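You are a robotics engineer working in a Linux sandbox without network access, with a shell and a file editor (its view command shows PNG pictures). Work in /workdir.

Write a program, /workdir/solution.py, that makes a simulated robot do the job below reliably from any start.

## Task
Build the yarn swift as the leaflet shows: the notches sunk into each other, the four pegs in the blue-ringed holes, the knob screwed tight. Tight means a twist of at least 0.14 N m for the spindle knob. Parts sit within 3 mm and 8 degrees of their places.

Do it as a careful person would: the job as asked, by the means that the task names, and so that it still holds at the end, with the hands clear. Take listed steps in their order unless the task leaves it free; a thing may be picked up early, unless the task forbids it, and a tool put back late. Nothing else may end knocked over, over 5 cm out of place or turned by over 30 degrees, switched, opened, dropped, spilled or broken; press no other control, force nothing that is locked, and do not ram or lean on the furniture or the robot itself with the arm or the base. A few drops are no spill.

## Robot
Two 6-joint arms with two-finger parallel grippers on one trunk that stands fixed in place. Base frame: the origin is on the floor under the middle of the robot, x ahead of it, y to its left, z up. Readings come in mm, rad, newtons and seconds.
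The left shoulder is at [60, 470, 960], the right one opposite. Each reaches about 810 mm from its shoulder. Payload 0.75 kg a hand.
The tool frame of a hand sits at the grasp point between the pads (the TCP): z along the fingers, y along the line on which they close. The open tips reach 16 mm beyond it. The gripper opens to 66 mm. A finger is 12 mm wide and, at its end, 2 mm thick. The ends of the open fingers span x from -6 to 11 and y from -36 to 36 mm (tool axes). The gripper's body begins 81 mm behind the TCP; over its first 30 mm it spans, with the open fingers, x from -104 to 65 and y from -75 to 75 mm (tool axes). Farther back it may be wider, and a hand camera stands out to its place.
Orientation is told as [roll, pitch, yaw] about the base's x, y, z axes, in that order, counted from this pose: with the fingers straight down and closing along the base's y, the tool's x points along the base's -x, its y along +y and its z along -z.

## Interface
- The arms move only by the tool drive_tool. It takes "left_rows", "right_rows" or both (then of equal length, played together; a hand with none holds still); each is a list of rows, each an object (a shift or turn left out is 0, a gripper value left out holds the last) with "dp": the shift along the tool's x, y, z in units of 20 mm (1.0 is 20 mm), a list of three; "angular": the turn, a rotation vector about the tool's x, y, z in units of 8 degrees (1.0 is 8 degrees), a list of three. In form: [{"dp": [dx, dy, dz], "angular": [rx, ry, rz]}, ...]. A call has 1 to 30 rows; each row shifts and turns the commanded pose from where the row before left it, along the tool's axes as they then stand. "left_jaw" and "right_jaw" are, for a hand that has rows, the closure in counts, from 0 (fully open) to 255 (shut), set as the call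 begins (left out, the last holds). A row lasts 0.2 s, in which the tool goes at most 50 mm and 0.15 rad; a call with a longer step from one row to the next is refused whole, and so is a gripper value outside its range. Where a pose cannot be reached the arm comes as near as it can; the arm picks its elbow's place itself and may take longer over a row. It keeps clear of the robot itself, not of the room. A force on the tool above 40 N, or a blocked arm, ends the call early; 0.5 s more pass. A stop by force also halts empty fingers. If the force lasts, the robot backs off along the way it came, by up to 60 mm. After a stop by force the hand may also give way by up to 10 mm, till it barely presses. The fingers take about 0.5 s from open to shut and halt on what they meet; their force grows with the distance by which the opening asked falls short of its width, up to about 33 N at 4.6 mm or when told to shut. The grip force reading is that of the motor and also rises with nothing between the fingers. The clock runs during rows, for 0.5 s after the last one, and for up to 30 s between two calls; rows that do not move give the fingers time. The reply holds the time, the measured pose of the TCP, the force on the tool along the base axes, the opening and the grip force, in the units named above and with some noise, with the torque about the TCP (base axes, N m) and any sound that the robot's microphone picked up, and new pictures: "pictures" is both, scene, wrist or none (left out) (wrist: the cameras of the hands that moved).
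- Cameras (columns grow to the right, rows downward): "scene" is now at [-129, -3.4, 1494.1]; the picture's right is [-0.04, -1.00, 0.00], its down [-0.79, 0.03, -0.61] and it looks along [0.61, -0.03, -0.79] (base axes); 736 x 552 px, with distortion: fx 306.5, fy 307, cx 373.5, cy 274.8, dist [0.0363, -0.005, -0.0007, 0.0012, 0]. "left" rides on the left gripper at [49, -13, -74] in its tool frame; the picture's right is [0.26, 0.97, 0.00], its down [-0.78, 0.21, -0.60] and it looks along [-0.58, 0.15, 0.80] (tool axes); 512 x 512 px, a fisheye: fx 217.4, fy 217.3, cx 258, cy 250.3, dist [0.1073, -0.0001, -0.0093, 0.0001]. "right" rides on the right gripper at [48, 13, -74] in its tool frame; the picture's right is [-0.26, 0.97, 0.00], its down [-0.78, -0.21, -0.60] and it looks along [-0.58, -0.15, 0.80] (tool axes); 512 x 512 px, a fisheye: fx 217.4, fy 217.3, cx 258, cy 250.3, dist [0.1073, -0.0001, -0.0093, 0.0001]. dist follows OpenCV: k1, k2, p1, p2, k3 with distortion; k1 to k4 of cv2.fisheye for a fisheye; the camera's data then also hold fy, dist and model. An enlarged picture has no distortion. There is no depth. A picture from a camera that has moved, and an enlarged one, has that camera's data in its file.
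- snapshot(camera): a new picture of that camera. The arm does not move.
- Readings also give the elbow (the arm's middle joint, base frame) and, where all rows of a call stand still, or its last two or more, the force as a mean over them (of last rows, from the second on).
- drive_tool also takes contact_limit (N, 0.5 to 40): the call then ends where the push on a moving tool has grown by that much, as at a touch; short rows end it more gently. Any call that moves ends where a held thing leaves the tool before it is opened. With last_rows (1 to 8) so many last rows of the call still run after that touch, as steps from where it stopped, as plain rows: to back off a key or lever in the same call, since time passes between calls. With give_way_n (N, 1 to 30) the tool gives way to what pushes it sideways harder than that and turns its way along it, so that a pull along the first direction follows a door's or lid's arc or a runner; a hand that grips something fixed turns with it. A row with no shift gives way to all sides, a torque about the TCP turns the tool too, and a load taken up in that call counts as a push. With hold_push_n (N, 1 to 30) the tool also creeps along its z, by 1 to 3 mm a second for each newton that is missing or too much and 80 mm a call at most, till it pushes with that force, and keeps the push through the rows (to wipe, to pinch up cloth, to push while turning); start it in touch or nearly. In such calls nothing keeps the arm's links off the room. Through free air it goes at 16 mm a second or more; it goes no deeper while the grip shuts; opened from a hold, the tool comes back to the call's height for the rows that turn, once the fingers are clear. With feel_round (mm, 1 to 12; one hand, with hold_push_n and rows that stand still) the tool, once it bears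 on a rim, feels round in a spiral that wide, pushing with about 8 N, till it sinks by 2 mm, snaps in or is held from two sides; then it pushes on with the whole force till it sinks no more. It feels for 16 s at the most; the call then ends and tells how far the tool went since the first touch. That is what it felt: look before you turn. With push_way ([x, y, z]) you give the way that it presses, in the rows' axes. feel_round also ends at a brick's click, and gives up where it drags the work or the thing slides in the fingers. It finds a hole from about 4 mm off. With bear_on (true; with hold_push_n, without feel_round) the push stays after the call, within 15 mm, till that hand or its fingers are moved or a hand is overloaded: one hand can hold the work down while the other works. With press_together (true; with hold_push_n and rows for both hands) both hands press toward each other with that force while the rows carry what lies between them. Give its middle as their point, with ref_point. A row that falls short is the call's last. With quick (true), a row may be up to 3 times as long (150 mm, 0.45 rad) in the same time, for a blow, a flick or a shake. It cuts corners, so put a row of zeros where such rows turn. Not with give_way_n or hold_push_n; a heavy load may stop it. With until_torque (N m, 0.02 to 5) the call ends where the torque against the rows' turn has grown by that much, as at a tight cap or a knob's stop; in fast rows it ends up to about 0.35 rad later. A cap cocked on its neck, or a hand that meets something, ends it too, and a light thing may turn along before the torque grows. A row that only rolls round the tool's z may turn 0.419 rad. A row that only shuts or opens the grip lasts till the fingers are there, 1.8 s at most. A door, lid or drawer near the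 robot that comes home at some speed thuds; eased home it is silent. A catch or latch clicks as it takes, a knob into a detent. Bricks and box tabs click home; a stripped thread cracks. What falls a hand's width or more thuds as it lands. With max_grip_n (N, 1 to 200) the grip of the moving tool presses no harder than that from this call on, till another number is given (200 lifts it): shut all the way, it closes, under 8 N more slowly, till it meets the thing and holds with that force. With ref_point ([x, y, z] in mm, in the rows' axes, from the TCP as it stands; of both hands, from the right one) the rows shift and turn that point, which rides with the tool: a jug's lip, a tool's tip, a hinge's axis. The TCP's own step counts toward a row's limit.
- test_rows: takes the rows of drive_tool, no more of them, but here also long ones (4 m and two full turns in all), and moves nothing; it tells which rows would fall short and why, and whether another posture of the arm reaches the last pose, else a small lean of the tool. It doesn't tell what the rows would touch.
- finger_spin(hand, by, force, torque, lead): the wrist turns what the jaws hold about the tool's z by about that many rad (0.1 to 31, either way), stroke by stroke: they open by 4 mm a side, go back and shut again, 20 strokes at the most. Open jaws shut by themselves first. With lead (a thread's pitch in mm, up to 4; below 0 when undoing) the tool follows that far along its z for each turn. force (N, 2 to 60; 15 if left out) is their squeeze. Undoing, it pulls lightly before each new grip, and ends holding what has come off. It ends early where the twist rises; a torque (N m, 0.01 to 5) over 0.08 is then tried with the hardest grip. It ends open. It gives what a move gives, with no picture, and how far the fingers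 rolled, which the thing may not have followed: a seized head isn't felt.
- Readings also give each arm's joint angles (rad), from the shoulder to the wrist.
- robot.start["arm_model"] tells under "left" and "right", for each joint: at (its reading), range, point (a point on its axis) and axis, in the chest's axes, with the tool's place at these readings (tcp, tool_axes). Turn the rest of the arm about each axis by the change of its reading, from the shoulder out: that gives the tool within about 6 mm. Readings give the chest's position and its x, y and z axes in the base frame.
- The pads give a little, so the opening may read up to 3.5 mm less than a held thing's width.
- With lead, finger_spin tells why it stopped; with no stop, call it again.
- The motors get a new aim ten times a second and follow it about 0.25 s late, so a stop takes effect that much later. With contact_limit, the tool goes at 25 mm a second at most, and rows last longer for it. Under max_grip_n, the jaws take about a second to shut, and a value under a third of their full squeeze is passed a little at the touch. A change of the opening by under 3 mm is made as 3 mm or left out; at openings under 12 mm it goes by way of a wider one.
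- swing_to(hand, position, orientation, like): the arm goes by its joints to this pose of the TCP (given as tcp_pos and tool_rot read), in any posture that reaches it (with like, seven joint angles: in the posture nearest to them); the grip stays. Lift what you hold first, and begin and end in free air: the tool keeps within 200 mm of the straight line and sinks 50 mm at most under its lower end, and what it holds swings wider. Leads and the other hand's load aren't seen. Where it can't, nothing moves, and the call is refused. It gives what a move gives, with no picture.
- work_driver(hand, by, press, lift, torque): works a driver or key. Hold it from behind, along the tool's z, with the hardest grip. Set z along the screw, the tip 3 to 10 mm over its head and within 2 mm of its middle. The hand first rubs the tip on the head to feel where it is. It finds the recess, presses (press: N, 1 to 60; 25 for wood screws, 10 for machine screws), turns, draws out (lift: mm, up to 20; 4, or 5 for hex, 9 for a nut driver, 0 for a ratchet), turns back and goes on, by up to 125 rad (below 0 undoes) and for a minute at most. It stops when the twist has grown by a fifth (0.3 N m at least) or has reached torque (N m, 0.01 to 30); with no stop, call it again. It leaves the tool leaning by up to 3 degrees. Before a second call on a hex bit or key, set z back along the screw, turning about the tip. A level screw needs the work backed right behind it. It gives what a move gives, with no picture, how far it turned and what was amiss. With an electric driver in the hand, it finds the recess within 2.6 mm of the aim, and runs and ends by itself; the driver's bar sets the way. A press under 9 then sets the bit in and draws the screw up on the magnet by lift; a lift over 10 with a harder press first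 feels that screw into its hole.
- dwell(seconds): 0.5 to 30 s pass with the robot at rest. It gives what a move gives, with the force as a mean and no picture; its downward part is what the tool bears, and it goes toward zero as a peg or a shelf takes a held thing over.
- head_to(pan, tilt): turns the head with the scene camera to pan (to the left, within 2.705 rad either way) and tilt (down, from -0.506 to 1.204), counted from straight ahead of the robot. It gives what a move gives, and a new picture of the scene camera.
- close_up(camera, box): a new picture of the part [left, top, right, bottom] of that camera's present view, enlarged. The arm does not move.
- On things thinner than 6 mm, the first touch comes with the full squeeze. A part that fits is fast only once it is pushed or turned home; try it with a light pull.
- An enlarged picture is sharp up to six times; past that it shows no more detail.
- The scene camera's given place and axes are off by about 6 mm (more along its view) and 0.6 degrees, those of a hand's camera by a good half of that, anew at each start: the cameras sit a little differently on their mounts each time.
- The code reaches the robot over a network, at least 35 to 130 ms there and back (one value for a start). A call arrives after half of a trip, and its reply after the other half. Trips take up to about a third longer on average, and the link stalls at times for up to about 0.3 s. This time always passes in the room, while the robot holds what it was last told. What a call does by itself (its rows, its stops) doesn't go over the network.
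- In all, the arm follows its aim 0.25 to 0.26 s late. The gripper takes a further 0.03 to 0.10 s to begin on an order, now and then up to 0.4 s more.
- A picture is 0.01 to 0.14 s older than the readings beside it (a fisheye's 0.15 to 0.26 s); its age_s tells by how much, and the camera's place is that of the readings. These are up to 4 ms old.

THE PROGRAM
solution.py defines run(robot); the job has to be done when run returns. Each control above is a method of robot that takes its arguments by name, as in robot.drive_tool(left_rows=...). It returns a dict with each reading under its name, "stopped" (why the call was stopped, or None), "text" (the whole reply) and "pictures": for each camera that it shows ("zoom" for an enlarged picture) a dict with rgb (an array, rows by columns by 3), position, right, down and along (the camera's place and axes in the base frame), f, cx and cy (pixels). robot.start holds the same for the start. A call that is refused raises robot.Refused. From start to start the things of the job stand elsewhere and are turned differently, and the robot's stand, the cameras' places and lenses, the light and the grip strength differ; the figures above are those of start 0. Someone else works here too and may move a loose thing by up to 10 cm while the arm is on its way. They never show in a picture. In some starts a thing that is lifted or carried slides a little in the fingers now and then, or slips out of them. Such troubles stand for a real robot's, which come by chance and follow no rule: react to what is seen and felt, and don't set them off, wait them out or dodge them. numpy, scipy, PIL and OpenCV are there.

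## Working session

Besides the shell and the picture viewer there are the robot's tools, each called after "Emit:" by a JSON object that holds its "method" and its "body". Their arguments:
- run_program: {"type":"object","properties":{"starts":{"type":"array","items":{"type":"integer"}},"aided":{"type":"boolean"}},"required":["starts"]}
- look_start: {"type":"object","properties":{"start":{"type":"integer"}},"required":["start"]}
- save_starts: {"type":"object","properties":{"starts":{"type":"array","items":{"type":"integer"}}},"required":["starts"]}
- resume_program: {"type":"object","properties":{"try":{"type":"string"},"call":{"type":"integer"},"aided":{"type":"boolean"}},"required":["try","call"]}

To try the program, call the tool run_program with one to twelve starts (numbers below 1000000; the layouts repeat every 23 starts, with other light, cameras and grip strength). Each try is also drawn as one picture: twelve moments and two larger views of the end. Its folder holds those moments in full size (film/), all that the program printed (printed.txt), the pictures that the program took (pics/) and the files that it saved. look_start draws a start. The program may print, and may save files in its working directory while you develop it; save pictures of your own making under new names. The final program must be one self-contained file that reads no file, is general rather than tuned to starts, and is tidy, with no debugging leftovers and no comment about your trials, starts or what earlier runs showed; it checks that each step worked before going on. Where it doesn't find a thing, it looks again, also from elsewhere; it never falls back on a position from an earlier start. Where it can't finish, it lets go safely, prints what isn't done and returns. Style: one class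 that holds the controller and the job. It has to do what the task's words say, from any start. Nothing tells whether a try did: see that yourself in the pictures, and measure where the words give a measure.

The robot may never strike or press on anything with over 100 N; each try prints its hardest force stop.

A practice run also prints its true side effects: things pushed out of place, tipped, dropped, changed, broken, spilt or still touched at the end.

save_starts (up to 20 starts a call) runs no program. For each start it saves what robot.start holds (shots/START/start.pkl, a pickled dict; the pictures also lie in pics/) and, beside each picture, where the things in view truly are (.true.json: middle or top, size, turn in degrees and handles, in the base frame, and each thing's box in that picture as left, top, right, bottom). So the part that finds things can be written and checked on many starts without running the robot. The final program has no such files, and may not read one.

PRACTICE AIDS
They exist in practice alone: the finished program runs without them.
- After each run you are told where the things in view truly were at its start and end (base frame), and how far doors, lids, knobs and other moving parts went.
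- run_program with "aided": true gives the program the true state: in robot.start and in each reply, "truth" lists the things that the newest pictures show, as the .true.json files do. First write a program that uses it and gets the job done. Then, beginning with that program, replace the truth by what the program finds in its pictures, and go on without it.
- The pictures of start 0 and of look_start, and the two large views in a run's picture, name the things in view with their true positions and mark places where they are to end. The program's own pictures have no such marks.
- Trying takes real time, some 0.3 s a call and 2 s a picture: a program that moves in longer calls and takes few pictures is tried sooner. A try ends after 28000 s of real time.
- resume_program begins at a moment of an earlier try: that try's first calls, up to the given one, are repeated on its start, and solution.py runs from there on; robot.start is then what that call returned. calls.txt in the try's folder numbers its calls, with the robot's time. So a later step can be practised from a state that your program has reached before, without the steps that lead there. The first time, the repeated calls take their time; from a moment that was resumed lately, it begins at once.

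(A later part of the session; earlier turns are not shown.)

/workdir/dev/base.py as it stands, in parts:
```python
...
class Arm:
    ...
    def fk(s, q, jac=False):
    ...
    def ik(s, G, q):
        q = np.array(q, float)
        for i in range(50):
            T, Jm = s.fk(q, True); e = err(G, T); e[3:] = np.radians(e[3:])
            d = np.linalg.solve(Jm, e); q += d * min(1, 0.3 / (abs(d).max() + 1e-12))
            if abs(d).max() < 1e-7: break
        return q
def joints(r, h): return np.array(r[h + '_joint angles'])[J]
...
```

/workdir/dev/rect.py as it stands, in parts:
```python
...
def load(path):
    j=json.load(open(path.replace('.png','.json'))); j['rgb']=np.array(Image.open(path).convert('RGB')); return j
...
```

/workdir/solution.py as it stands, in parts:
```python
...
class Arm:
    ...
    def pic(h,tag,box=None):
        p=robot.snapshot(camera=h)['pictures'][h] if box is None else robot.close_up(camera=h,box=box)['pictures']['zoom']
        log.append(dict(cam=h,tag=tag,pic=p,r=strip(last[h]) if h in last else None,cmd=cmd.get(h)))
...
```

View /workdir/pics/m.png

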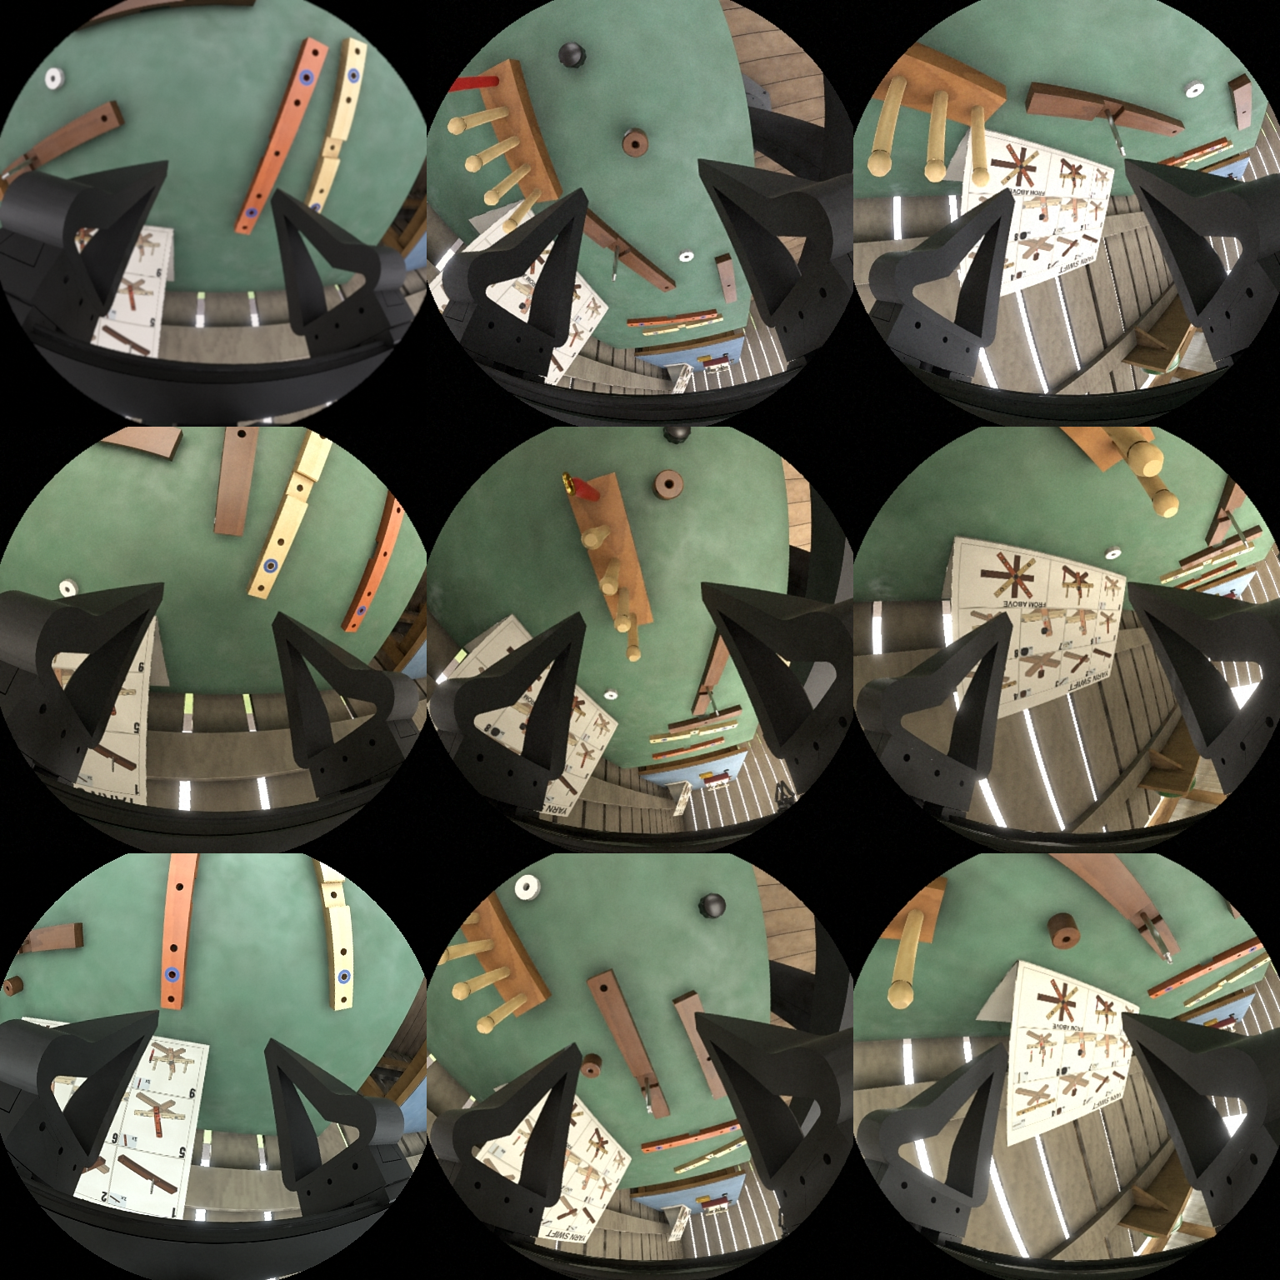

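```bash
cd /workdir; mkdir -p src; cat > src/a_head.py <<'EOF'
"""Builds the yarn swift of the leaflet with two soft arms and three cameras.

Lengths are in mm, angles in rad, poses are 4 x 4 matrices.
"""
import itertools
from types import SimpleNamespace

import cv2
import numpy as np
from scipy.spatial.transform import Rotation

DEG = np.pi / 180
UP = np.array([0.0, 0.0, 1.0])
TOOL_DOWN = np.diag([-1.0, 1.0, -1.0])
JOINTS = [0, 1, 3, 4, 5, 6]
SIDES = {'left': 1, 'right': -1}
TABLE = 740.0

# Look of each material against the table: log red/green, log blue/green, log green.
LOOKS = {
    'table': (0.0, 0.0, 0.0), 'walnut': (0.66, 0.02, -0.45), 'beech': (0.42, -0.14, 0.5),
    'cherry': (0.95, -0.2, -0.1), 'blue': (0.1, 0.55, -0.1), 'nylon': (0.32, 0.17, 0.55),
    'black': (0.28, 0.2, -1.1), 'red': (1.7, 0.1, -1.1), 'peg': (0.48, -0.35, 0.1),
    'block': (0.78, -0.4, -0.25), 'hole': (0.5, 0.0, -1.3), 'steel': (0.3, 0.15, 0.4),
    'finger': (0.28, 0.2, -1.2), 'unknown': (0.0, 0.0, 0.0),
}
MATERIAL = {name: number for number, name in enumerate(LOOKS)}
LOOK = np.array(list(LOOKS.values()))


# ---------------------------------------------------------------- rigid motions

def rigid(shift=(0, 0, 0), turn=(0, 0, 0)):
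    pose = np.eye(4)
    pose[:3, :3] = cv2.Rodrigues(np.array(turn, float))[0]
    pose[:3, 3] = shift
    return pose


def flat(x, y, z, yaw=0.0):
    return rigid((x, y, z), (0, 0, yaw))


def inverse(pose):
    result = np.eye(4)
    result[:3, :3] = pose[:3, :3].T
    result[:3, 3] = -pose[:3, :3].T @ pose[:3, 3]
    return result


def carry(pose, points):
    return np.asarray(points, float) @ pose[:3, :3].T + pose[:3, 3]


def turn_of(matrix):
    return Rotation.from_matrix(matrix[:3, :3]).as_rotvec()


def twist_of(pose):
    return np.r_[pose[:3, 3], turn_of(pose)]


def yaw_of(pose):
    return np.arctan2(pose[1, 0], pose[0, 0])


def wrap(angle, period=2 * np.pi):
    return (angle + period / 2) % period - period / 2


def unit(vectors):
    return vectors / (np.linalg.norm(vectors, axis=-1, keepdims=True) + 1e-12)


def moved(pose, shift):
    return rigid(shift) @ pose


def tool_pose(position, heading, lean=0.0):
    """A tool whose camera is on the side opposite to heading; its fingers lean toward heading."""
    pose = flat(*position, heading) @ rigid(turn=(0, -lean, 0))
    pose[:3, :3] = pose[:3, :3] @ TOOL_DOWN
    return pose


# ---------------------------------------------------------------- shapes

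def line_samples(start, end, spacing=1.0):
    count = max(1, int(np.linalg.norm(end - start) / spacing))
    points = start + np.outer((np.arange(count) + 0.5) / count, end - start)
    return np.hstack([points, np.tile((end - start) / count, (count, 1))])


def circle_samples(centre, radius, first=(1, 0, 0), second=(0, 1, 0)):
    count = max(24, int(8 * radius))
    angles = np.arange(count)[:, None] * 2 * np.pi / count
    out = np.cos(angles) * first + np.sin(angles) * second
    along = np.cos(angles) * second - np.sin(angles) * first
    return np.hstack([centre + radius * out, along * radius * 2 * np.pi / count])


def wedge(material, low, high):
    """A convex solid between two level rectangles, each (x0, x1, y0, y1, z)."""
    rings = [np.array([[x0, y0, z], [x1, y0, z], [x1, y1, z], [x0, y1, z]], float)
             for x0, x1, y0, y1, z in (low, high)]
    planes = [[0, 0, -1, -low[4]], [0, 0, 1, high[4]]]
    edges = []
    for k in range(4):
        a, b, c, d = rings[0][k], rings[0][(k + 1) % 4], rings[1][k], rings[1][(k + 1) % 4]
        normal = unit(np.cross(b - a, c - a))
        planes.append([*normal, normal @ a])
        edges += [line_samples(a, b), line_samples(c, d), line_samples(a, c)]
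    return SimpleNamespace(kind='wedge', material=MATERIAL[material], planes=np.array(planes, float),
                           edges=np.vstack(edges), corners=np.vstack(rings))


def box(material, x0, x1, y0, y1, z0, z1):
    return wedge(material, (x0, x1, y0, y1, z0), (x0, x1, y0, y1, z1))


def rod(material, radius, z0, z1):
    edges = np.vstack([circle_samples((0, 0, z), radius) for z in (z0, z1)])
    return SimpleNamespace(kind='rod', material=MATERIAL[material], radius=radius, z0=z0, z1=z1,
                           planes=np.array([[0, 0, -1, -z0], [0, 0, 1, z1]], float), edges=edges,
                           corners=np.array([[-radius, -radius, z0], [radius, radius, z1]]))


def ball(material, radius, z):
    return SimpleNamespace(kind='ball', material=MATERIAL[material], radius=radius,
                           centre=np.array([0.0, 0.0, z]), planes=np.zeros((0, 4)), edges=np.zeros((0, 6)),
                           corners=np.array([[-radius, -radius, z - radius], [radius, radius, z + radius]]))


def notched_bar(material, x0, x1, width, height, notch_up):
    half, gap = width / 2, width / 2 + 0.5
    whole, cut = ((0, height / 2), (height / 2, height))[::1 if notch_up else -1]
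    return [box(material, x0, x1, -half, half, *whole), box(material, x0, -gap, -half, half, *cut),
            box(material, gap, x1, -half, half, *cut)]


def frame(name, solids=(), discs=(), parent=None):
    """A node of the world model. A disc is (material, x, z, radius), painted on a top face."""
    edges = [solid.edges for solid in solids] + [circle_samples((x, 0, z), r) for _, x, z, r in discs]
    corners = np.vstack([solid.corners for solid in solids] or [np.zeros((1, 3))])
    return SimpleNamespace(name=name, solids=solids, discs=discs, parent=parent, pose=np.eye(4),
                           edges=np.vstack(edges or [np.zeros((0, 6))]),
                           low=corners.min(0), high=corners.max(0))


def lineage(node):
    return [] if node is None else [node] + lineage(node.parent)


def world(node):
    return np.eye(4) if node is None else world(node.parent) @ node.pose


def attach(node, parent):
    node.pose, node.parent = inverse(world(parent)) @ world(node), parent


RING_RADIUS = 110.0
POST_RADIUS = 182.0
SPINDLE_TOP = 90.0
BLOCK_PITCH = 43.0


def kit():
    """The parts, each with its origin in the middle of its underside, on its own axis."""
    def arm_discs(material, middle):
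        discs = [('hole', 0, middle, 4.4)]
        for side in (1, -1):
            discs += [('blue', side * RING_RADIUS, 18, 10.3), (material, side * RING_RADIUS, 18, 5.9)]
            discs += [('hole', side * x, 18, 4.8) for x in (75, RING_RADIUS, 145)]
        return discs

    spindle = [rod('unknown', 4, 10, 78), rod('steel', 3, 78, SPINDLE_TOP - 0.5)]
    parts = [
        frame('long foot', notched_bar('walnut', -120, 200, 36, 20, True) + spindle,
              [('hole', POST_RADIUS, 20, 4.8)]),
        frame('short foot', notched_bar('walnut', -120, 120, 36, 20, False), [('hole', 0, 20, 4.4)]),
        frame('spacer', [rod('walnut', 17, 0, 30)], [('hole', 0, 30, 4.4)]),
        frame('lower arm', notched_bar('beech', -160, 160, 30, 18, True), arm_discs('beech', 9)),
        frame('upper arm', notched_bar('cherry', -160, 160, 30, 18, False), arm_discs('cherry', 18)),
        frame('washer', [rod('nylon', 16, 0, 10)], [('hole', 0, 10, 4.4)]),
        frame('knob', [rod('black', 15.3, 0, 14), rod('black', 14.5, 14, 19.5)]),
        frame('block', [box('block', -105, 105, -30, 30, 0, 24)]),
        frame('post', [rod('red', 4.4, 0, 16), rod('red', 7, 16, 104), ball('unknown', 10, 114)]),
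    ]
    parts += [frame(f'peg {k}', [rod('peg', 4.4, 0, 16), rod('peg', 7, 16, 96), ball('peg', 8.5, 100.5)])
              for k in range(1, 5)]
    return {part.name: part for part in parts}


def finger(side):
    """One finger in tool axes, with its inner face at y = 0."""
    def level(x0, x1, inner, outer, z):
        return (x0, x1, *sorted((side * inner, side * outer)), z)

    return frame('finger', [wedge('finger', level(-12, 12, 0, 14, -14), level(-4, 4, 0, 2, 16)),
                            wedge('unknown', level(-32, 32, -1, 42, -81), level(-13, 13, -1, 16, -14))])


# ---------------------------------------------------------------- rays and pictures

def enter_solid(solid, origin, rays):
    """How far along each ray the solid begins (inf on a miss)."""
    near, far = np.zeros(len(rays)), np.full(len(rays), np.inf)
    if len(solid.planes):
        slope = rays @ solid.planes[:, :3].T
        slope[np.abs(slope) < 1e-9] = 1e-9
        cut = (solid.planes[:, 3] - solid.planes[:, :3] @ origin) / slope
        near = np.maximum(near, np.where(slope < 0, cut, 0).max(1))
        far = np.where(slope > 0, cut, np.inf).min(1)
    if solid.kind != 'wedge':
        start, way = (origin[:2], rays[:, :2]) if solid.kind == 'rod' else (origin - solid.centre, rays)
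        a, b = (way ** 2).sum(1) + 1e-12, way @ start
        square = b * b - a * (start @ start - solid.radius ** 2)
        root = np.sqrt(np.maximum(square, 0))
        near = np.where(square > 0, np.maximum(near, (-b - root) / a), np.inf)
        far = np.minimum(far, (root - b) / a)
    return np.where((near < far) & (near > 0), near, np.inf)


def trace(bodies, origin, rays):
    """Distance, material and body number of the first thing on each ray; -1 is the table."""
    depth = np.where(rays[:, 2] < -0.05, (TABLE - 0.5 - origin[2]) / np.minimum(rays[:, 2], -0.05), 1e5)
    material = np.where(depth < 1e5, MATERIAL['table'], MATERIAL['unknown'])
    owner = np.full(len(rays), -1)
    depth = depth + 1e5
    for number, body in enumerate(bodies):
        back = inverse(world(body))
        start, ways = carry(back, origin), rays @ back[:3, :3].T + 1e-12
        a, b = (body.low - start) / ways, (body.high - start) / ways
        rows = np.flatnonzero(np.minimum(a, b).max(1) <= np.maximum(a, b).min(1))
        if not len(rows):
            continue
        for solid in body.solids:
            near = enter_solid(solid, start, ways[rows])
            first = near < depth[rows]
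            depth[rows[first]], material[rows[first]], owner[rows[first]] = near[first], solid.material, number
        rows = rows[owner[rows] == number]
        hits = start + ways[rows] * depth[rows, None]
        for paint, x, z, radius in body.discs:
            inside = (np.abs(hits[:, 2] - z) < 0.01) & (np.hypot(hits[:, 0] - x, hits[:, 1]) < radius)
            material[rows[inside]] = MATERIAL[paint]
    return depth, material, owner


def outline_samples(body, eye):
    """Points and steps along every line that can bound the body, seen from eye (body axes)."""
    samples = [body.edges]
    for solid in body.solids:
        if solid.kind == 'rod' and np.hypot(*eye[:2]) > solid.radius:
            spread = np.arccos(solid.radius / np.hypot(*eye[:2]))
            for angle in np.arctan2(eye[1], eye[0]) + np.array([spread, -spread]):
                foot = solid.radius * np.array([np.cos(angle), np.sin(angle), 0])
                samples.append(line_samples(foot + solid.z0 * UP, foot + solid.z1 * UP))
        elif solid.kind == 'ball':
            way = eye - solid.centre
            share = min(0.9, solid.radius ** 2 / (way @ way))
            first = unit(np.cross(way, (1, 0.01, 0.02)))
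            samples.append(circle_samples(solid.centre + share * way, solid.radius * np.sqrt(1 - share),
                                          first, np.cross(unit(way), first)))
    return np.vstack(samples)


def project(picture, points):
    """Pixels of points given in the camera's axes, and whether they are in the picture."""
    x, y, z = points[..., 0], points[..., 1], points[..., 2]
    if picture.get('model') == 'fisheye':
        off = np.hypot(x, y) + 1e-9
        angle = np.arctan2(off, z)
        scale = angle * np.polyval(np.r_[picture['dist'][::-1], 1], angle ** 2) / off
        u, v, seen = x * scale, y * scale, angle < 62 * DEG
    else:
        seen = z > 1
        u, v = x / np.maximum(z, 1), y / np.maximum(z, 1)
        if picture.get('model') == 'radial':
            k1, k2, p1, p2, k3 = picture['dist']
            square = np.minimum(u * u + v * v, 4)
            scale = 1 + square * (k1 + square * (k2 + square * k3))
            u, v = (u * scale + 2 * p1 * u * v + p2 * (square + 2 * u * u),
                    v * scale + p1 * (square + 2 * v * v) + 2 * p2 * u * v)
    u, v = picture['f'] * u + picture['cx'], picture.get('fy', picture['f']) * v + picture['cy']
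    height, width = picture['rgb'].shape[:2]
    return np.stack([u, v], -1), seen & (u > 3) & (u < width - 4) & (v > 3) & (v < height - 4)


def given_pose(picture):
    pose = np.eye(4)
    axes = np.array([picture['right'], picture['down'], picture['along']], float).T
    pose[:3, :3], pose[:3, 3] = Rotation.from_matrix(axes).as_matrix(), picture['position']
    return pose


def sample(image, pixels):
    grid = np.asarray(pixels, np.float32).reshape(-1, 2)
    padded = np.resize(grid, ((len(grid) // 1024 + 1) * 1024, 2)).reshape(-1, 1024, 2)
    values = cv2.remap(image, padded, None, cv2.INTER_LINEAR, borderMode=cv2.BORDER_REPLICATE)
    return values.reshape(padded.size // 2, -1)[:len(grid)].reshape(*np.shape(pixels)[:-1], *image.shape[2:])


def table_colour(rgb):
    pixels = rgb[::3, ::3].reshape(-1, 3).astype(float)
    green = (pixels[:, 1] > 1.1 * pixels[:, 0] + 4) & (pixels[:, 1] > 1.02 * pixels[:, 2])
    return np.median(pixels[green], 0) if green.mean() > 0.02 else np.array([85.0, 120.0, 100.0])


def looks_of(balanced):
    logs = np.log(balanced + 0.08) - np.log(1.08)
    return np.stack([logs[..., 0] - logs[..., 1], logs[..., 2] - logs[..., 1], logs[..., 1]], -1)


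def develop(picture, camera):
    """Ties a picture to its camera's node and balances its colours on the table."""
    balanced = (picture['rgb'] / table_colour(picture['rgb'])).astype(np.float32)
    return dict(picture, camera=camera, balanced=balanced)


def expected_edges(picture, bodies, spacing=4.0):
    """The borders between materials that the model expects in a picture."""
    eye_pose = world(picture['camera'])
    eye, back = eye_pose[:3, 3], inverse(eye_pose)
    found = []
    for number, body in enumerate(bodies):
        pose = world(body)
        local = outline_samples(body, carry(inverse(pose), eye))
        points, steps = carry(pose, local[:, :3]), local[:, 3:] @ pose[:3, :3].T
        pixels, seen = project(picture, carry(back, points))
        length = np.linalg.norm(project(picture, carry(back, points + steps))[0] - pixels, axis=1)
        keep = seen & (np.diff(np.cumsum(length * seen) // spacing, prepend=0) > 0)
        found.append(np.column_stack([local[keep, :3], points[keep], steps[keep], np.full(keep.sum(), number)]))
    found = np.vstack(found)
    points, owner = found[:, 3:6], found[:, 9].astype(int)
    distance = np.linalg.norm(points - eye, axis=1)
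    across = unit(np.cross(found[:, 6:9], points - eye)) * 0.05
    rays = unit(np.vstack([points - across, points + across]) - eye)
    depth, material, hit = (v.reshape(2, -1) for v in trace(bodies, eye, rays))
    keep = (material[0] != material[1]) & (material != MATERIAL['unknown']).all(0)
    keep &= ((hit == owner) & (np.abs(depth - distance) < 1.5)).any(0) & (depth > distance - 1.5).all(0)
    pixels = project(picture, carry(back, points[keep]))[0]
    along = unit(project(picture, carry(back, (points + 0.1 * found[:, 6:9])[keep]))[0] - pixels)
    normal = along[:, ::-1] * (1, -1)
    beside = project(picture, carry(back, (points + across)[keep]))[0] - pixels
    normal *= np.sign((normal * beside).sum(1))[:, None]
    before, after = material[:, keep]
    contrast = LOOK[after] - LOOK[before]
    weighted = contrast * (1, 0.7, 0.2)
    size = (weighted * contrast).sum(1)
    probe = weighted / np.maximum(size, 1e-6)[:, None]
    for shaded, sign in ((after, -1), (before, 1)):
        probe[shaded == MATERIAL['hole']] = (0, 0, sign)
    useful = size > 0.03
    return SimpleNamespace(local=found[keep, :3][useful], owner=owner[keep][useful], pixels=pixels[useful],
                           normal=normal[useful], probe=probe[useful], before=before[useful], after=after[useful])


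def measure_edges(picture, edges, reach):
    """For each expected border: how far along its normal it lies in the picture, and how clear it is."""
    steps = np.arange(-reach - 3, reach + 3.1, 0.5)
    along = edges.normal[:, None, ::-1] * (1, -1)
    line = edges.pixels[:, None] + steps[:, None] * edges.normal[:, None]
    colour = sum(sample(picture['balanced'], line + k * along) for k in (-1, 0, 1)) / 3
    look = (looks_of(colour) * edges.probe[:, None]).sum(2)
    rise = (look[:, 9:-3] - look[:, 3:-9])
    best = (rise * np.exp(-0.5 * (steps[6:-6] / (1.2 * reach)) ** 2)).argmax(1)
    rows = np.arange(len(best))[:, None]
    window = colour[rows, best[:, None] + np.arange(13)]
    change = window[:, 10] - window[:, 2]
    share = (window * change[:, None]).sum(2)
    slope = np.maximum(np.diff(share, axis=1)[:, 2:10], 0) ** 2 + 1e-12
    fine = (slope * np.arange(-1.75, 1.8, 0.5)).sum(1) / slope.sum(1)
    return steps[6 + best] + fine, rise[rows[:, 0], best]


def placed(edges, bodies):
    poses = np.array([world(body) for body in bodies])[edges.owner]
    return np.einsum('nij,nj->ni', poses[:, :3, :3], edges.local) + poses[:, :3, 3]


def fit(pictures, bodies, free, reaches=(8, 4, 2), priors=None):
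    """Moves the nodes in free, [(node, six sigmas in its own axes)], till the model matches the pictures.

    Returns per body how many borders were expected and how many were found where they belong,
    and the covariance of the nodes' poses."""
    sigma = np.concatenate([sigmas for _, sigmas in free]) + 1e-7
    priors = priors or [node.pose.copy() for node, _ in free]
    for reach in reaches:
        views = []
        for picture in pictures:
            edges = expected_edges(picture, bodies)
            offset, clarity = measure_edges(picture, edges, reach)
            views.append((picture, edges, offset, clarity > 0.2))
        for scale in (reach, reach / 2, max(reach / 4, 0.6), max(reach / 4, 0.6)):
            matrix = np.eye(len(sigma))
            vector = -np.concatenate([twist_of(inverse(prior) @ node.pose)
                                      for prior, (node, _) in zip(priors, free)]) / sigma
            counts = np.zeros((len(bodies), 2))
            for picture, edges, offset, clear in views:
                points, back = placed(edges, bodies), inverse(world(picture['camera']))
                shifted = points + np.vstack([np.zeros(3), 0.01 * np.eye(3)])[:, None]
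                across = ((project(picture, carry(back, shifted))[0] - edges.pixels) * edges.normal).sum(2)
                miss, gradient = offset - across[0], (across[1:] - across[0]).T / 0.01
                columns = []
                for node, _ in free:
                    follows = np.array([any(node is n for n in lineage(body)) for body in bodies], float)
                    follows -= any(node is n for n in lineage(picture['camera']))
                    pose = world(node)
                    turned = gradient @ pose[:3, :3] * follows[edges.owner, None]
                    columns += [turned, np.cross(carry(inverse(pose), points), turned)]
                jacobian = np.hstack(columns) * sigma
                weight = clear / (1 + (miss / scale) ** 2) ** 2 / scale ** 2 * 0.36
                matrix += jacobian.T @ (jacobian * weight[:, None])
                vector += jacobian.T @ (weight * miss)
                np.add.at(counts, edges.owner, np.column_stack([np.ones(len(miss)), clear & (np.abs(miss) < 1.3)]))
            step = np.linalg.solve(matrix, vector) * sigma
            for (node, _), change in zip(free, step.reshape(-1, 6)):
                node.pose = node.pose @ rigid(change[:3], change[3:])
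    tally = {body.name: count for body, count in zip(bodies, counts)}
    return tally, np.linalg.inv(matrix) * np.outer(sigma, sigma)


def search(picture, bodies, node, poses, width=3.0):
    """Gives the node that pose, of those offered, under which the picture's borders match best."""
    edges = expected_edges(picture, bodies, 7.0)
    points, start = placed(edges, bodies), world(node)
    is_camera = any(node is n for n in lineage(picture['camera']))
    follows = np.array([any(node is n for n in lineage(body)) != is_camera for body in bodies])[edges.owner]
    if not follows.any():
        return 0.0
    points, normal, probe = points[follows], edges.normal[follows] * width, edges.probe[follows]
    changes = world(node.parent) @ np.array(poses) @ inverse(start)
    changes = inverse(world(picture['camera'])) @ (np.linalg.inv(changes) if is_camera else changes)
    look = cv2.GaussianBlur(looks_of(picture['balanced']).astype(np.float32), (0, 0), width / 2)
    scores = []
    for batch in np.array_split(changes, len(changes) * len(points) // 200000 + 1):
        pixels, seen = project(picture, np.einsum('kij,nj->kni', batch[:, :3, :3], points) + batch[:, None, :3, 3])
        rise = ((sample(look, pixels + normal) - sample(look, pixels - normal)) * probe).sum(2)
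        scores.append((np.clip(rise, -0.6, 0.6) * seen).mean(1))
    scores = np.concatenate(scores)
    node.pose = np.array(poses[scores.argmax()])
    return scores.max() / 0.6


def spread(pose, *ranges):
    """Poses around this one, on a grid of (reach, step) for each of its own six coordinates."""
    axes = [np.arange(-round(r[0] / r[1]), round(r[0] / r[1]) + 1) * r[1] if r else [0] for r in ranges]
    return [pose @ rigid(change[:3], change[3:]) for change in itertools.product(*axes)]
EOF
cat > dev/viz.py <<'EOF'
import sys; sys.path.insert(0,'/workdir/src')
from a_head import *
from PIL import Image
np.set_printoptions(precision=2, suppress=True, linewidth=200)
def overlay(pic,bodies,s=2,reach=2):
    e=expected_edges(pic,bodies); off,cl=measure_edges(pic,e,reach)
    im=cv2.resize(pic['rgb'],None,fx=s,fy=s,interpolation=cv2.INTER_CUBIC).copy()
    for p,o,c in zip(e.pixels,off,cl):
        col=(0,255,255) if c>0.2 and abs(o)<1.3 else ((255,0,255) if c>0.2 else (255,0,0))
        cv2.circle(im,tuple(int(round(v)) for v in (p+0.5)*s-0.5),1,col,-1)
    return im
NAMES={'long swift foot':'long foot','short swift foot':'short foot','tall spacer':'spacer','lower swift arm':'lower arm','upper swift arm':'upper arm','nylon washer':'washer','spindle knob':'knob','yarn guide post':'post'}
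def from_truth(truth):
    parts=kit(); k=0; pegs=[]
    for t in truth:
        x,y,z=t['centre']; a=t['yaw']*DEG
        if t['name']=='skein peg':
            k+=1; parts[f'peg {k}'].pose=flat(x,y,748); pegs.append((x,y,a))
        elif t['name'] in NAMES:
            n=NAMES[t['name']]; parts[n].pose=flat(x,y,t['foot_top_z'][0],a)
            if n=='long foot': parts[n].pose=parts[n].pose@rigid((-40,0,0))
    parts['block'].pose=flat(*pegs[2][:2],740,pegs[2][2])
    return parts
def tcp(r,h):
    T=np.eye(4); T[:3,:3]=Rotation.from_euler('xyz',r[h+'_tool_rot']).as_matrix()@TOOL_DOWN; T[:3,3]=r[h+'_tcp_pos']; return T
def save(ims,cols,name='pics/m.png'):
    h=max(i.shape[0] for i in ims); w=max(i.shape[1] for i in ims)
    M=np.zeros((h*((len(ims)+cols-1)//cols),w*cols,3),'u1')
    for k,i in enumerate(ims): M[h*(k//cols):h*(k//cols)+i.shape[0],w*(k%cols):w*(k%cols)+i.shape[1]]=i
    Image.fromarray(M).save(name)
EOF
cat > dev/t1.py <<'EOF'
from viz import *
import pickle,time
res={}
for s in (0,3,10):
    D=pickle.load(open(f'runs/005_start{s}/log.pkl','rb')); L=D['log']
    parts=from_truth(D['truth']); bodies=list(parts.values())
    cam=frame('scene'); cam.pose=given_pose(L[0]['pic'])
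    pics=[develop(l['pic'],cam) for l in L if l['tag']=='tile']
    t=time.time()
    fit(pics,bodies,[(cam,[8,8,8,.02,.02,.02])],(20,10,5))
    P=[.5,.5,0,0,0,.005]
    tally,_=fit(pics,bodies,[(cam,[8,8,8,.02,.02,.02])]+[(b,P) for b in bodies],(4,2,2))
    print(time.time()-t, twist_of(inverse(given_pose(L[0]['pic']))@cam.pose)*[1,1,1,57,57,57], {k:tuple(v.astype(int).tolist()) for k,v in tally.items()})
    ims=[overlay(p,bodies,1) for p in pics[1:]]
    out=[]
    for h in SIDES:
        hand=frame(h); c=frame('cam',parent=hand); fs=[finger(1),finger(-1)]
        for f,sg in zip(fs,(1,-1)): f.parent=hand; f.pose=rigid((0,sg*33,0)); f.solids[0].material=MATERIAL['unknown']
        for i,l in enumerate([l for l in L if l['tag']=='grid' and l['cam']==h]):
            T=tcp(l['r'],h); hand.pose=T.copy(); c.pose=inverse(T)@given_pose(l['pic']); p=develop(l['pic'],c)
            t=time.time()
            base=c.pose
            sc=search(p,bodies+fs,hand,[T@base@q@inverse(base) for q in spread(np.eye(4),0,0,0,(.16,.02),(.16,.02),(.12,.03))],4)
            tally,cov=fit([p],bodies+fs,[(hand,[15,15,15,.1,.1,.1])],(12,8,4,2))
            n=sum(tally.values())
            e=np.r_[hand.pose[:3,3]-T[:3,3],turn_of(hand.pose@inverse(T))/DEG]
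            print(s,h,i,round(sc,2),n.astype(int),e,twist_of(inverse(T)@hand.pose)[3:]/DEG,np.sqrt(np.diag(cov))[[0,3]]*[1,57],round(time.time()-t,1))
            out.append((h,l['r'],hand.pose.copy(),cov,n))
            if i==2: ims.append(overlay(p,bodies+fs,1.4))
    res[s]=out
    if s==0: save(ims,2)
pickle.dump(res,open('dev/cal.pkl','wb'))
EOF
python3 dev/t1.py | awk 'NR<30 || /np|\{/'
```

```text
0.3235898017883301 [-9.82 -1.82 -0.65 -0.76 -0.43  0.25] {'long foot': (245, 244), 'short foot': (301, 298), 'spacer': (64, 48), 'lower arm': (238, 235), 'upper arm': (377, 367), 'washer': (28, 28), 'knob': (25, 24), 'block': (167, 167), 'post': (43, 41), 'peg 1': (88, 88), 'peg 2': (90, 85), 'peg 3': (87, 85), 'peg 4': (63, 61)}
0 left 0 0.73 [411 385] [ 1.31 -2.3   3.91  0.78  0.79 -2.56] [-1.11  0.18  2.55] [0.34 0.14] 0.3
0 left 1 0.69 [564 516] [-2.53 -2.47  4.81  0.58  1.05 -2.49] [-0.37  1.16  2.48] [0.37 0.08] 0.3
0 left 2 0.71 [643 604] [-2.68  4.49  4.46  0.3   0.93 -2.45] [ 0.97 -0.27  2.44] [0.26 0.11] 0.3
0 left 3 0.61 [326 299] [-5.39  1.43 -0.14  2.62 -0.16 -1.48] [-0.51  1.51  2.56] [0.5  0.13] 0.2
0 left 4 0.64 [299 264] [-0.88 -2.5   5.05  0.88  0.9  -2.51] [-0.91  0.88  2.51] [0.32 0.12] 0.2
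0 left 5 0.65 [410 381] [ 5.55 -0.4   4.52  0.47  1.05 -2.47] [-1.04 -0.56  2.46] [0.45 0.13] 0.3
0 left 6 0.59 [387 307] [-5.93 -3.59  0.68  1.99  0.17 -2.19] [0.28 1.   2.78] [0.68 0.07] 0.2
0 left 7 0.77 [408 378] [-5.67 -0.33  2.89  1.08  0.16 -2.54] [0.35 0.82 2.62] [0.61 0.11] 0.3
0 left 8 0.75 [410 365] [-1.89 -4.34  4.81  0.31  0.99 -2.5 ] [-0.44  0.98  2.48] [0.55 0.17] 0.2
0 left 9 0.69 [652 572] [-3.83  0.57  5.08  0.73  0.92 -2.45] [0.37 1.14 2.44] [0.33 0.09] 0.4
0 left 10 0.68 [339 292] [-7.18  1.51  0.76  1.28 -1.1  -2.33] [0.56 0.72 2.73] [0.47 0.2 ] 0.3
0 left 11 0.65 [340 294] [-4.94  3.75  4.41  1.12 -0.07 -2.56] [0.66 1.07 2.5 ] [0.48 0.22] 0.2
0 left 12 0.66 [453 400] [-2.37 -0.04  1.25  2.7  -0.24 -0.74] [-1.39  0.34  2.42] [0.46 0.06] 0.2
0 left 13 0.67 [386 329] [ 3.12 -1.05  4.23  0.93  0.61 -2.59] [-1.06 -0.37  2.59] [0.37 0.15] 0.2
0 right 0 0.75 [239 214] [ 0.22 -0.14 -1.64  0.46  0.69 -3.69] [-0.81  0.33  3.68] [1.02 0.23] 0.2
0 right 1 0.76 [155 137] [ 0.02 -0.3  -1.14  0.65  0.69 -3.62] [-0.94 -0.31  3.61] [0.62 0.24] 0.2
0 right 2 0.72 [580 510] [ 0.05 -2.1  -1.69  0.11  0.79 -3.59] [-0.87 -0.07  3.57] [0.22 0.13] 0.3
0 right 3 0.71 [299 268] [-0.34 -0.74 -3.17  0.77  0.36 -3.63] [-0.74 -0.49  3.62] [0.54 0.19] 0.2
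0 right 4 0.68 [301 241] [ 0.71 -0.36 -1.53  0.81  0.98 -3.5 ] [-0.5  -1.23  3.48] [0.27 0.15] 0.2
0 right 5 0.61 [373 289] [ 1.22 -0.95 -1.06  1.13  2.56 -2.3 ] [-0.45  0.22  3.59] [0.28 0.11] 0.2
0 right 6 0.79 [520 446] [ 2.28  0.24 -1.39  2.23  2.19 -2.21] [-0.67 -0.45  3.74] [0.35 0.07] 0.3
0 right 7 0.75 [481 413] [ 2.31  1.2   0.    2.06  2.4  -2.17] [-0.7  -0.54  3.73] [0.58 0.1 ] 0.3
0 right 8 0.71 [392 323] [-1.26 -0.98 -1.11  0.05  0.69 -3.7 ] [-0.76  0.1   3.69] [0.36 0.16] 0.2
0 right 9 0.84 [168 160] [-0.56 -0.22  1.61 -0.07  1.34 -3.92] [-1.17 -0.81  3.89] [1.25 0.22] 0.2
0 right 10 0.75 [267 244] [ 0.84 -1.48 -1.9   1.2   1.   -3.76] [0.32 0.77 3.98] [1.09 0.17] 0.2
0 right 11 0.78 [328 296] [ 0.22 -2.1  -1.54 -0.2   0.9  -3.41] [0.76 0.64 3.39] [0.5  0.14] 0.2
0 right 12 0.87 [404 373] [ 0.79 -2.93 -2.76  0.83  1.54 -3.24] [-0.22  0.64  3.61] [0.34 0.08] 0.2
0 right 13 0.74 [244 230] [ 0.22 -0.9   0.04 -0.22  1.1  -3.73] [0.86 0.8  3.71] [0.75 0.21] 0.2
0.4096841812133789 [ 24.32 -12.73  -5.12  -1.19  -0.34  -0.41] {'long foot': (308, 271), 'short foot': (249, 26), 'spacer': (74, 58), 'lower arm': (306, 20), 'upper arm': (261, 17), 'washer': (26, 9), 'knob': (28, 23), 'block': (255, 252), 'post': (79, 79), 'peg 1': (88, 73), 'peg 2': (86, 76), 'peg 3': (93, 78), 'peg 4': (90, 73)}
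0.3345603942871094 [ 7.59 -3.28  8.2   0.31  0.06  0.37] {'long foot': (323, 322), 'short foot': (236, 236), 'spacer': (60, 49), 'lower arm': (273, 247), 'upper arm': (583, 556), 'washer': (35, 35), 'knob': (48, 42), 'block': (180, 180), 'post': (46, 45), 'peg 1': (98, 92), 'peg 2': (92, 90), 'peg 3': (51, 50), 'peg 4': (52, 49)}
```

View /workdir/pics/m.png

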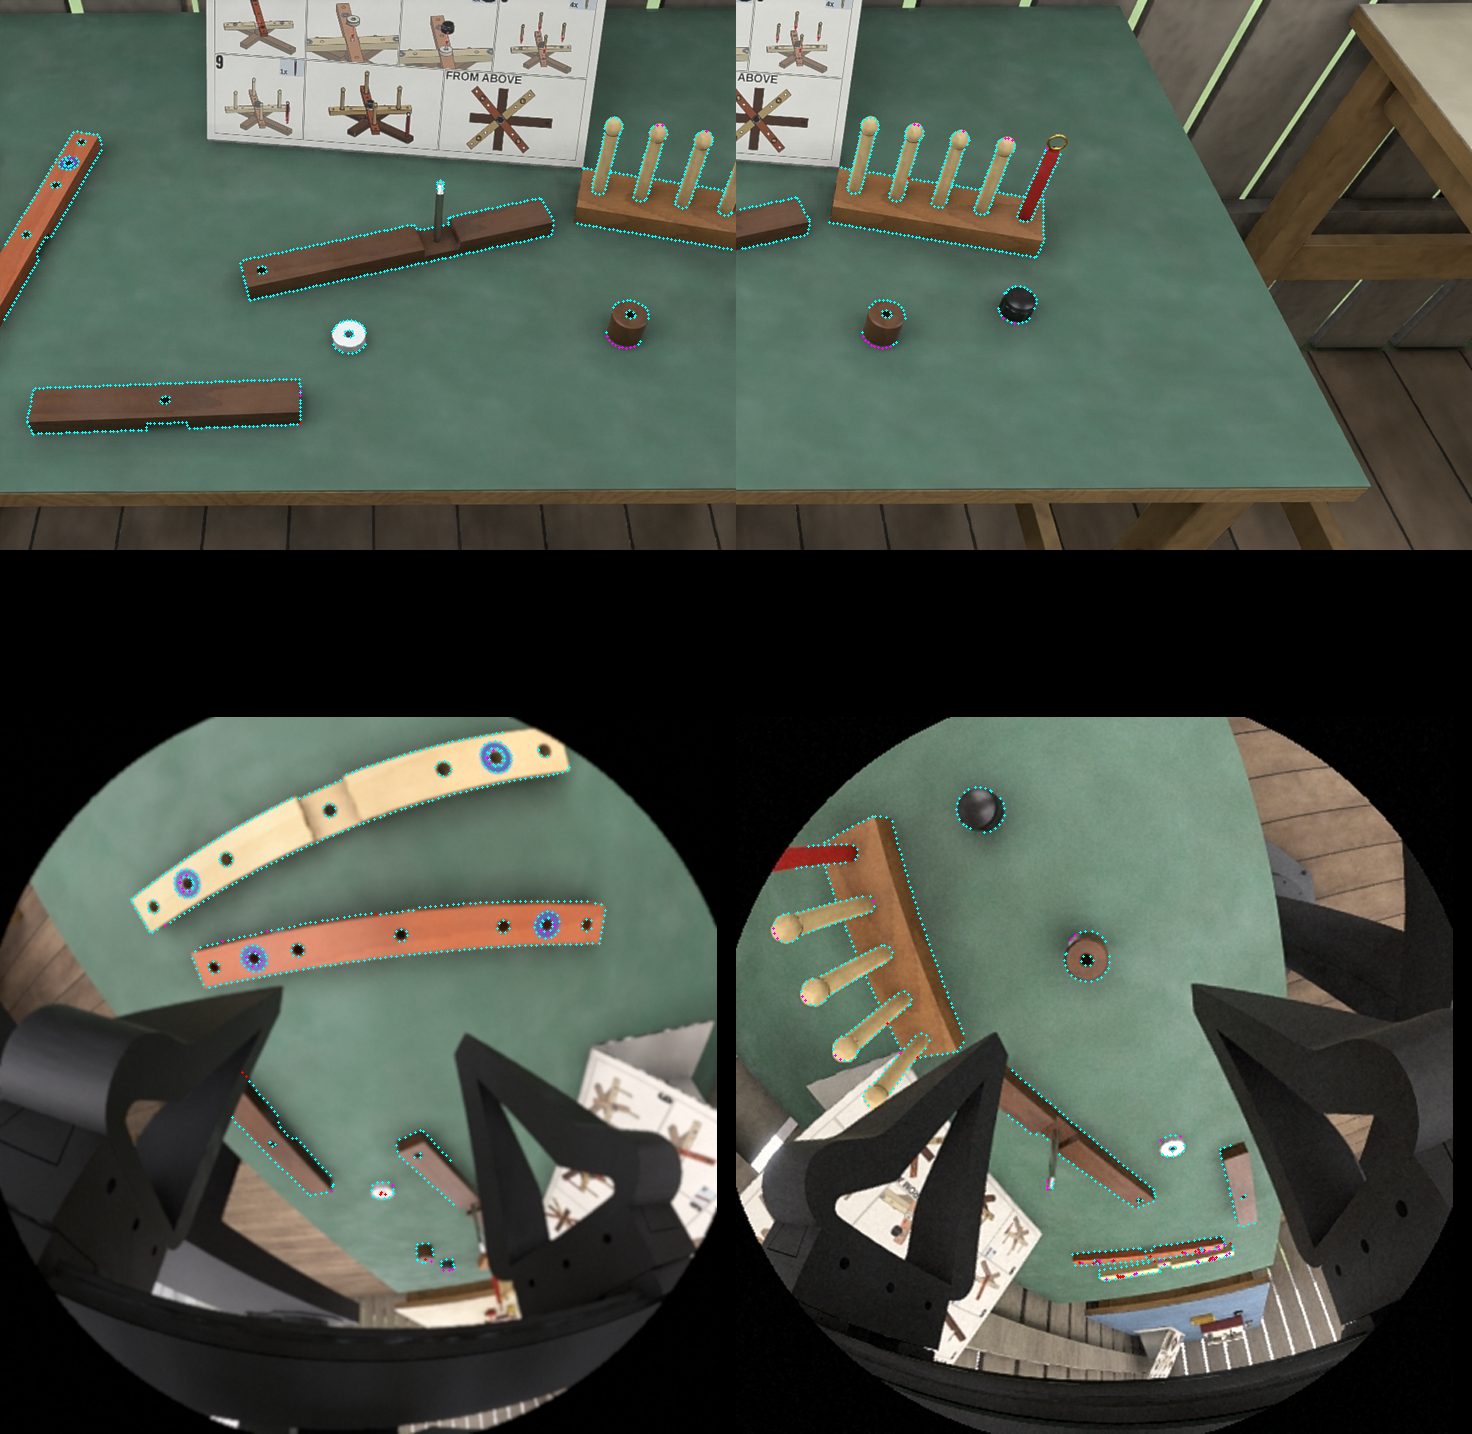

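```bash
cd /workdir; sed -i 's|    fit(pics,bodies,\[(cam,\[8,8,8,.02,.02,.02\])\],(20,10,5))|    search(develop(L[0]["pic"],cam),bodies,cam,spread(cam.pose,0,0,0,(.04,.004),(.04,.004),(.02,.01)),2); fit(pics,bodies,[(cam,[8,8,8,.02,.02,.02])],(20,10,5))|' dev/t1.py; python3 dev/t1.py | awk '/\{/' | cut -c1-200; cat > dev/t2.py <<'EOF'
from viz import *
import pickle
from base import Arm, joints
res=pickle.load(open('dev/cal.pkl','rb'))
for s in res:
    D=pickle.load(open(f'runs/005_start{s}/log.pkl','rb'))
    for h in SIDES:
        arm=Arm(D['start'],h); X=[];Y=[];W=[]
        for hh,r,T,cov,n in res[s]:
            if hh!=h or n[1]<0.7*n[0]: continue
            q=arm.ik(tcp(r,h),joints(r,h)); F,Jm=arm.fk(q,True)
            R6=np.kron(np.eye(2),F[:3,:3])
            y=np.r_[T[:3,3]-F[:3,3],turn_of(T@inverse(F))]
            # gravity lever of the TCP / wrist about each joint
            w=F[:3,3]-150*F[:3,2]; Jw=Jm[:3]+np.cross(Jm[3:].T,w-F[:3,3]).T
            lever=-Jw[2]/500
            base=np.eye(6); base[:3,3:]=-np.cross(np.eye(3),F[:3,3]-[60,470*SIDES[h],960]).T.T*-1
            X.append(np.hstack([Jm,Jm*lever,R6,base])); Y.append(y); W.append(R6@cov@R6.T+np.diag([.5]*3+[.002]*3)**2)
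        for name,sg in (('off+mount',[.02]*5+[.08]+[0]*6+[3]*3+[.006]*3+[0]*6),('+sag',[.02]*5+[.08]+[.02]*6+[3]*3+[.006]*3+[0]*6),('+base',[.02]*5+[.08]+[.02]*6+[3]*3+[.006]*3+[2]*3+[.005]*3)):
            sg=np.array(sg)+1e-9
            def solve(idx):
                A=np.diag(1/sg**2)+sum(X[i].T@np.linalg.solve(W[i],X[i]) for i in idx); b=sum(X[i].T@np.linalg.solve(W[i],Y[i]) for i in idx)
                return np.linalg.solve(A,b)
            E=np.array([Y[i]-X[i]@solve([k for k in range(len(X)) if k!=i]) for i in range(len(X))])*[1,1,1,57,57,57]
            p=solve(range(len(X)))
            print(s,h,len(X),name,'LOO rms',np.sqrt((E**2).mean(0)),'off',p[:6]*57,'sag',p[6:12]*57,'mount',p[12:15],p[15:18]*57)
EOF
python3 dev/t2.py
```

```text
0.43469738960266113 [-9.81 -1.82 -0.65 -0.76 -0.43  0.25] {'long foot': (245, 244), 'short foot': (301, 298), 'spacer': (64, 48), 'lower arm': (238, 235), 'upper arm': (377, 367), 'washer': (28, 28), 
0.4805448055267334 [ 9.9   2.17  3.24 -0.32  0.63 -0.5 ] {'long foot': (312, 308), 'short foot': (241, 240), 'spacer': (73, 54), 'lower arm': (299, 289), 'upper arm': (266, 262), 'washer': (27, 27), '
0.4746816158294678 [ 7.58 -3.28  8.21  0.31  0.06  0.37] {'long foot': (323, 322), 'short foot': (236, 236), 'spacer': (60, 49), 'lower arm': (273, 247), 'upper arm': (583, 556), 'washer': (35, 35), '
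0 left 14 off+mount LOO rms [0.67 1.06 0.62 0.14 0.14 0.09] off [-0.15  0.65 -0.77 -0.1   1.17 -2.59] sag [ 0. -0. -0.  0.  0. -0.] mount [ 1.65 -4.49 -6.18] [-0.12  0.12  0.01]
0 left 14 +sag LOO rms [0.64 1.03 0.57 0.15 0.15 0.08] off [-0.16  0.85 -0.48 -0.08  1.16 -2.61] sag [ 0.   -0.18 -0.57  0.59  0.9  -0.  ] mount [ 1.6  -4.44 -6.32] [-0.14  0.09  0.01]
0 left 14 +base LOO rms [0.53 0.41 0.59 0.12 0.13 0.09] off [-0.11 -0.17 -0.16 -0.07  1.11 -2.7 ] sag [0.   0.29 0.08 0.71 0.71 0.  ] mount [ 1.84 -4.46 -5.41] [-0.06  0.09  0.02]
0 right 14 off+mount LOO rms [0.97 0.74 1.04 0.19 0.18 0.1 ] off [-0.35  0.43 -0.53  0.52  0.97  3.05] sag [ 0. -0. -0.  0.  0.  0.] mount [-0.28 -0.38  0.67] [ 0.09 -0.2   0.02]
0 right 14 +sag LOO rms [0.84 0.76 0.94 0.17 0.16 0.09] off [-0.36  0.86 -0.23  0.53  1.06  3.03] sag [ 0.   -0.26 -0.86  0.42  0.4   0.  ] mount [-0.14 -0.17 -0.06] [ 0.15 -0.24  0.02]
0 right 14 +base LOO rms [0.63 0.46 1.04 0.15 0.17 0.09] off [-0.24  0.31 -0.03  0.63  1.07  3.06] sag [ 0.   -0.14 -0.21  0.34 -0.23  0.  ] mount [-0.16 -0.09  0.46] [ 0.14 -0.26  0.02]
3 left 14 off+mount LOO rms [1.08 1.07 0.98 0.28 0.16 0.16] off [ 1.    0.41 -0.31 -3.17  0.15  2.43] sag [ 0. -0. -0. -0.  0.  0.] mount [-2.01 -3.12 -2.55] [-0.2   0.1  -0.01]
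3 left 14 +sag LOO rms [1.13 0.96 0.62 0.29 0.19 0.16] off [ 0.99  1.02 -0.61 -3.14  0.14  2.4 ] sag [ 0.   -0.6   0.43 -0.39  1.34  0.  ] mount [-2.1  -3.06 -2.85] [-0.23  0.05 -0.01]
3 left 14 +base LOO rms [0.68 0.53 0.62 0.2  0.17 0.16] off [ 0.74  0.27 -0.08 -3.2   0.07  2.08] sag [ 0.   -0.26  0.69 -0.09  1.09 -0.  ] mount [-1.98 -2.41 -2.38] [-0.05  0.06 -0.01]
3 right 13 off+mount LOO rms [2.38 2.23 1.73 0.36 0.5  0.16] off [-1.23  1.16 -1.43  2.32  2.62 -0.28] sag [ 0. -0. -0.  0.  0. -0.] mount [-3.21 -2.    2.87] [-0.37 -0.13 -0.  ]
3 right 13 +sag LOO rms [1.73 2.23 1.23 0.3  0.39 0.14] off [-1.26  2.49 -0.62  2.36  2.93 -0.35] sag [ 0.   -0.81 -2.52  0.27  0.27 -0.  ] mount [-2.82 -1.38  0.76] [-0.18 -0.22 -0.  ]
3 right 13 +base LOO rms [0.77 1.18 1.36 0.27 0.29 0.15] off [-0.84  0.33  0.19  2.37  2.71  0.  ] sag [ 0.    0.07 -1.09  0.71 -0.25 -0.  ] mount [-2.92 -1.13  3.34] [-0.08 -0.2   0.  ]
10 left 14 off+mount LOO rms [1.94 2.33 1.74 0.21 0.22 0.24] off [-0.47 -1.15  1.65  2.07 -2.36  2.56] sag [ 0.  0.  0.  0. -0. -0.] mount [ 0.96  1.17 -4.04] [-0.01 -0.18 -0.01]
10 left 14 +sag LOO rms [1.64 2.15 0.97 0.22 0.24 0.25] off [-0.47 -2.46  0.42  2.   -2.41  2.61] sag [ 0.    1.06  2.59  0.64 -0.71 -0.  ] mount [ 1.1   0.86 -2.58] [ 0.04 -0.02 -0.01]
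10 left 14 +base LOO rms [0.54 0.51 0.6  0.15 0.15 0.24] off [-0.69  0.24 -0.31  2.11 -2.23  2.37] sag [ 0.   -0.15  0.63  0.24 -0.12 -0.  ] mount [ 0.54  0.76 -4.96] [ 0.01 -0.08 -0.01]
10 right 14 off+mount LOO rms [1.3  1.15 1.01 0.13 0.24 0.21] off [-1.02  0.58 -0.83  2.4   1.61  1.09] sag [ 0. -0. -0. -0.  0.  0.] mount [-1.96  1.36  3.95] [-0.15 -0.05  0.01]
10 right 14 +sag LOO rms [1.1  1.17 0.78 0.13 0.24 0.2 ] off [-1.03  1.2  -0.5   2.4   1.72  1.08] sag [ 0.   -0.4  -1.01 -0.27  0.29  0.  ] mount [-1.78  1.57  2.97] [-0.08 -0.11  0.01]
10 right 14 +base LOO rms [0.72 0.43 0.72 0.12 0.15 0.2 ] off [-0.65  0.29 -0.12  2.56  1.65  1.42] sag [ 0.    0.01 -0.59  0.77 -0.57 -0.  ] mount [-1.87  1.98  4.13] [ 0.03 -0.12  0.01]
```

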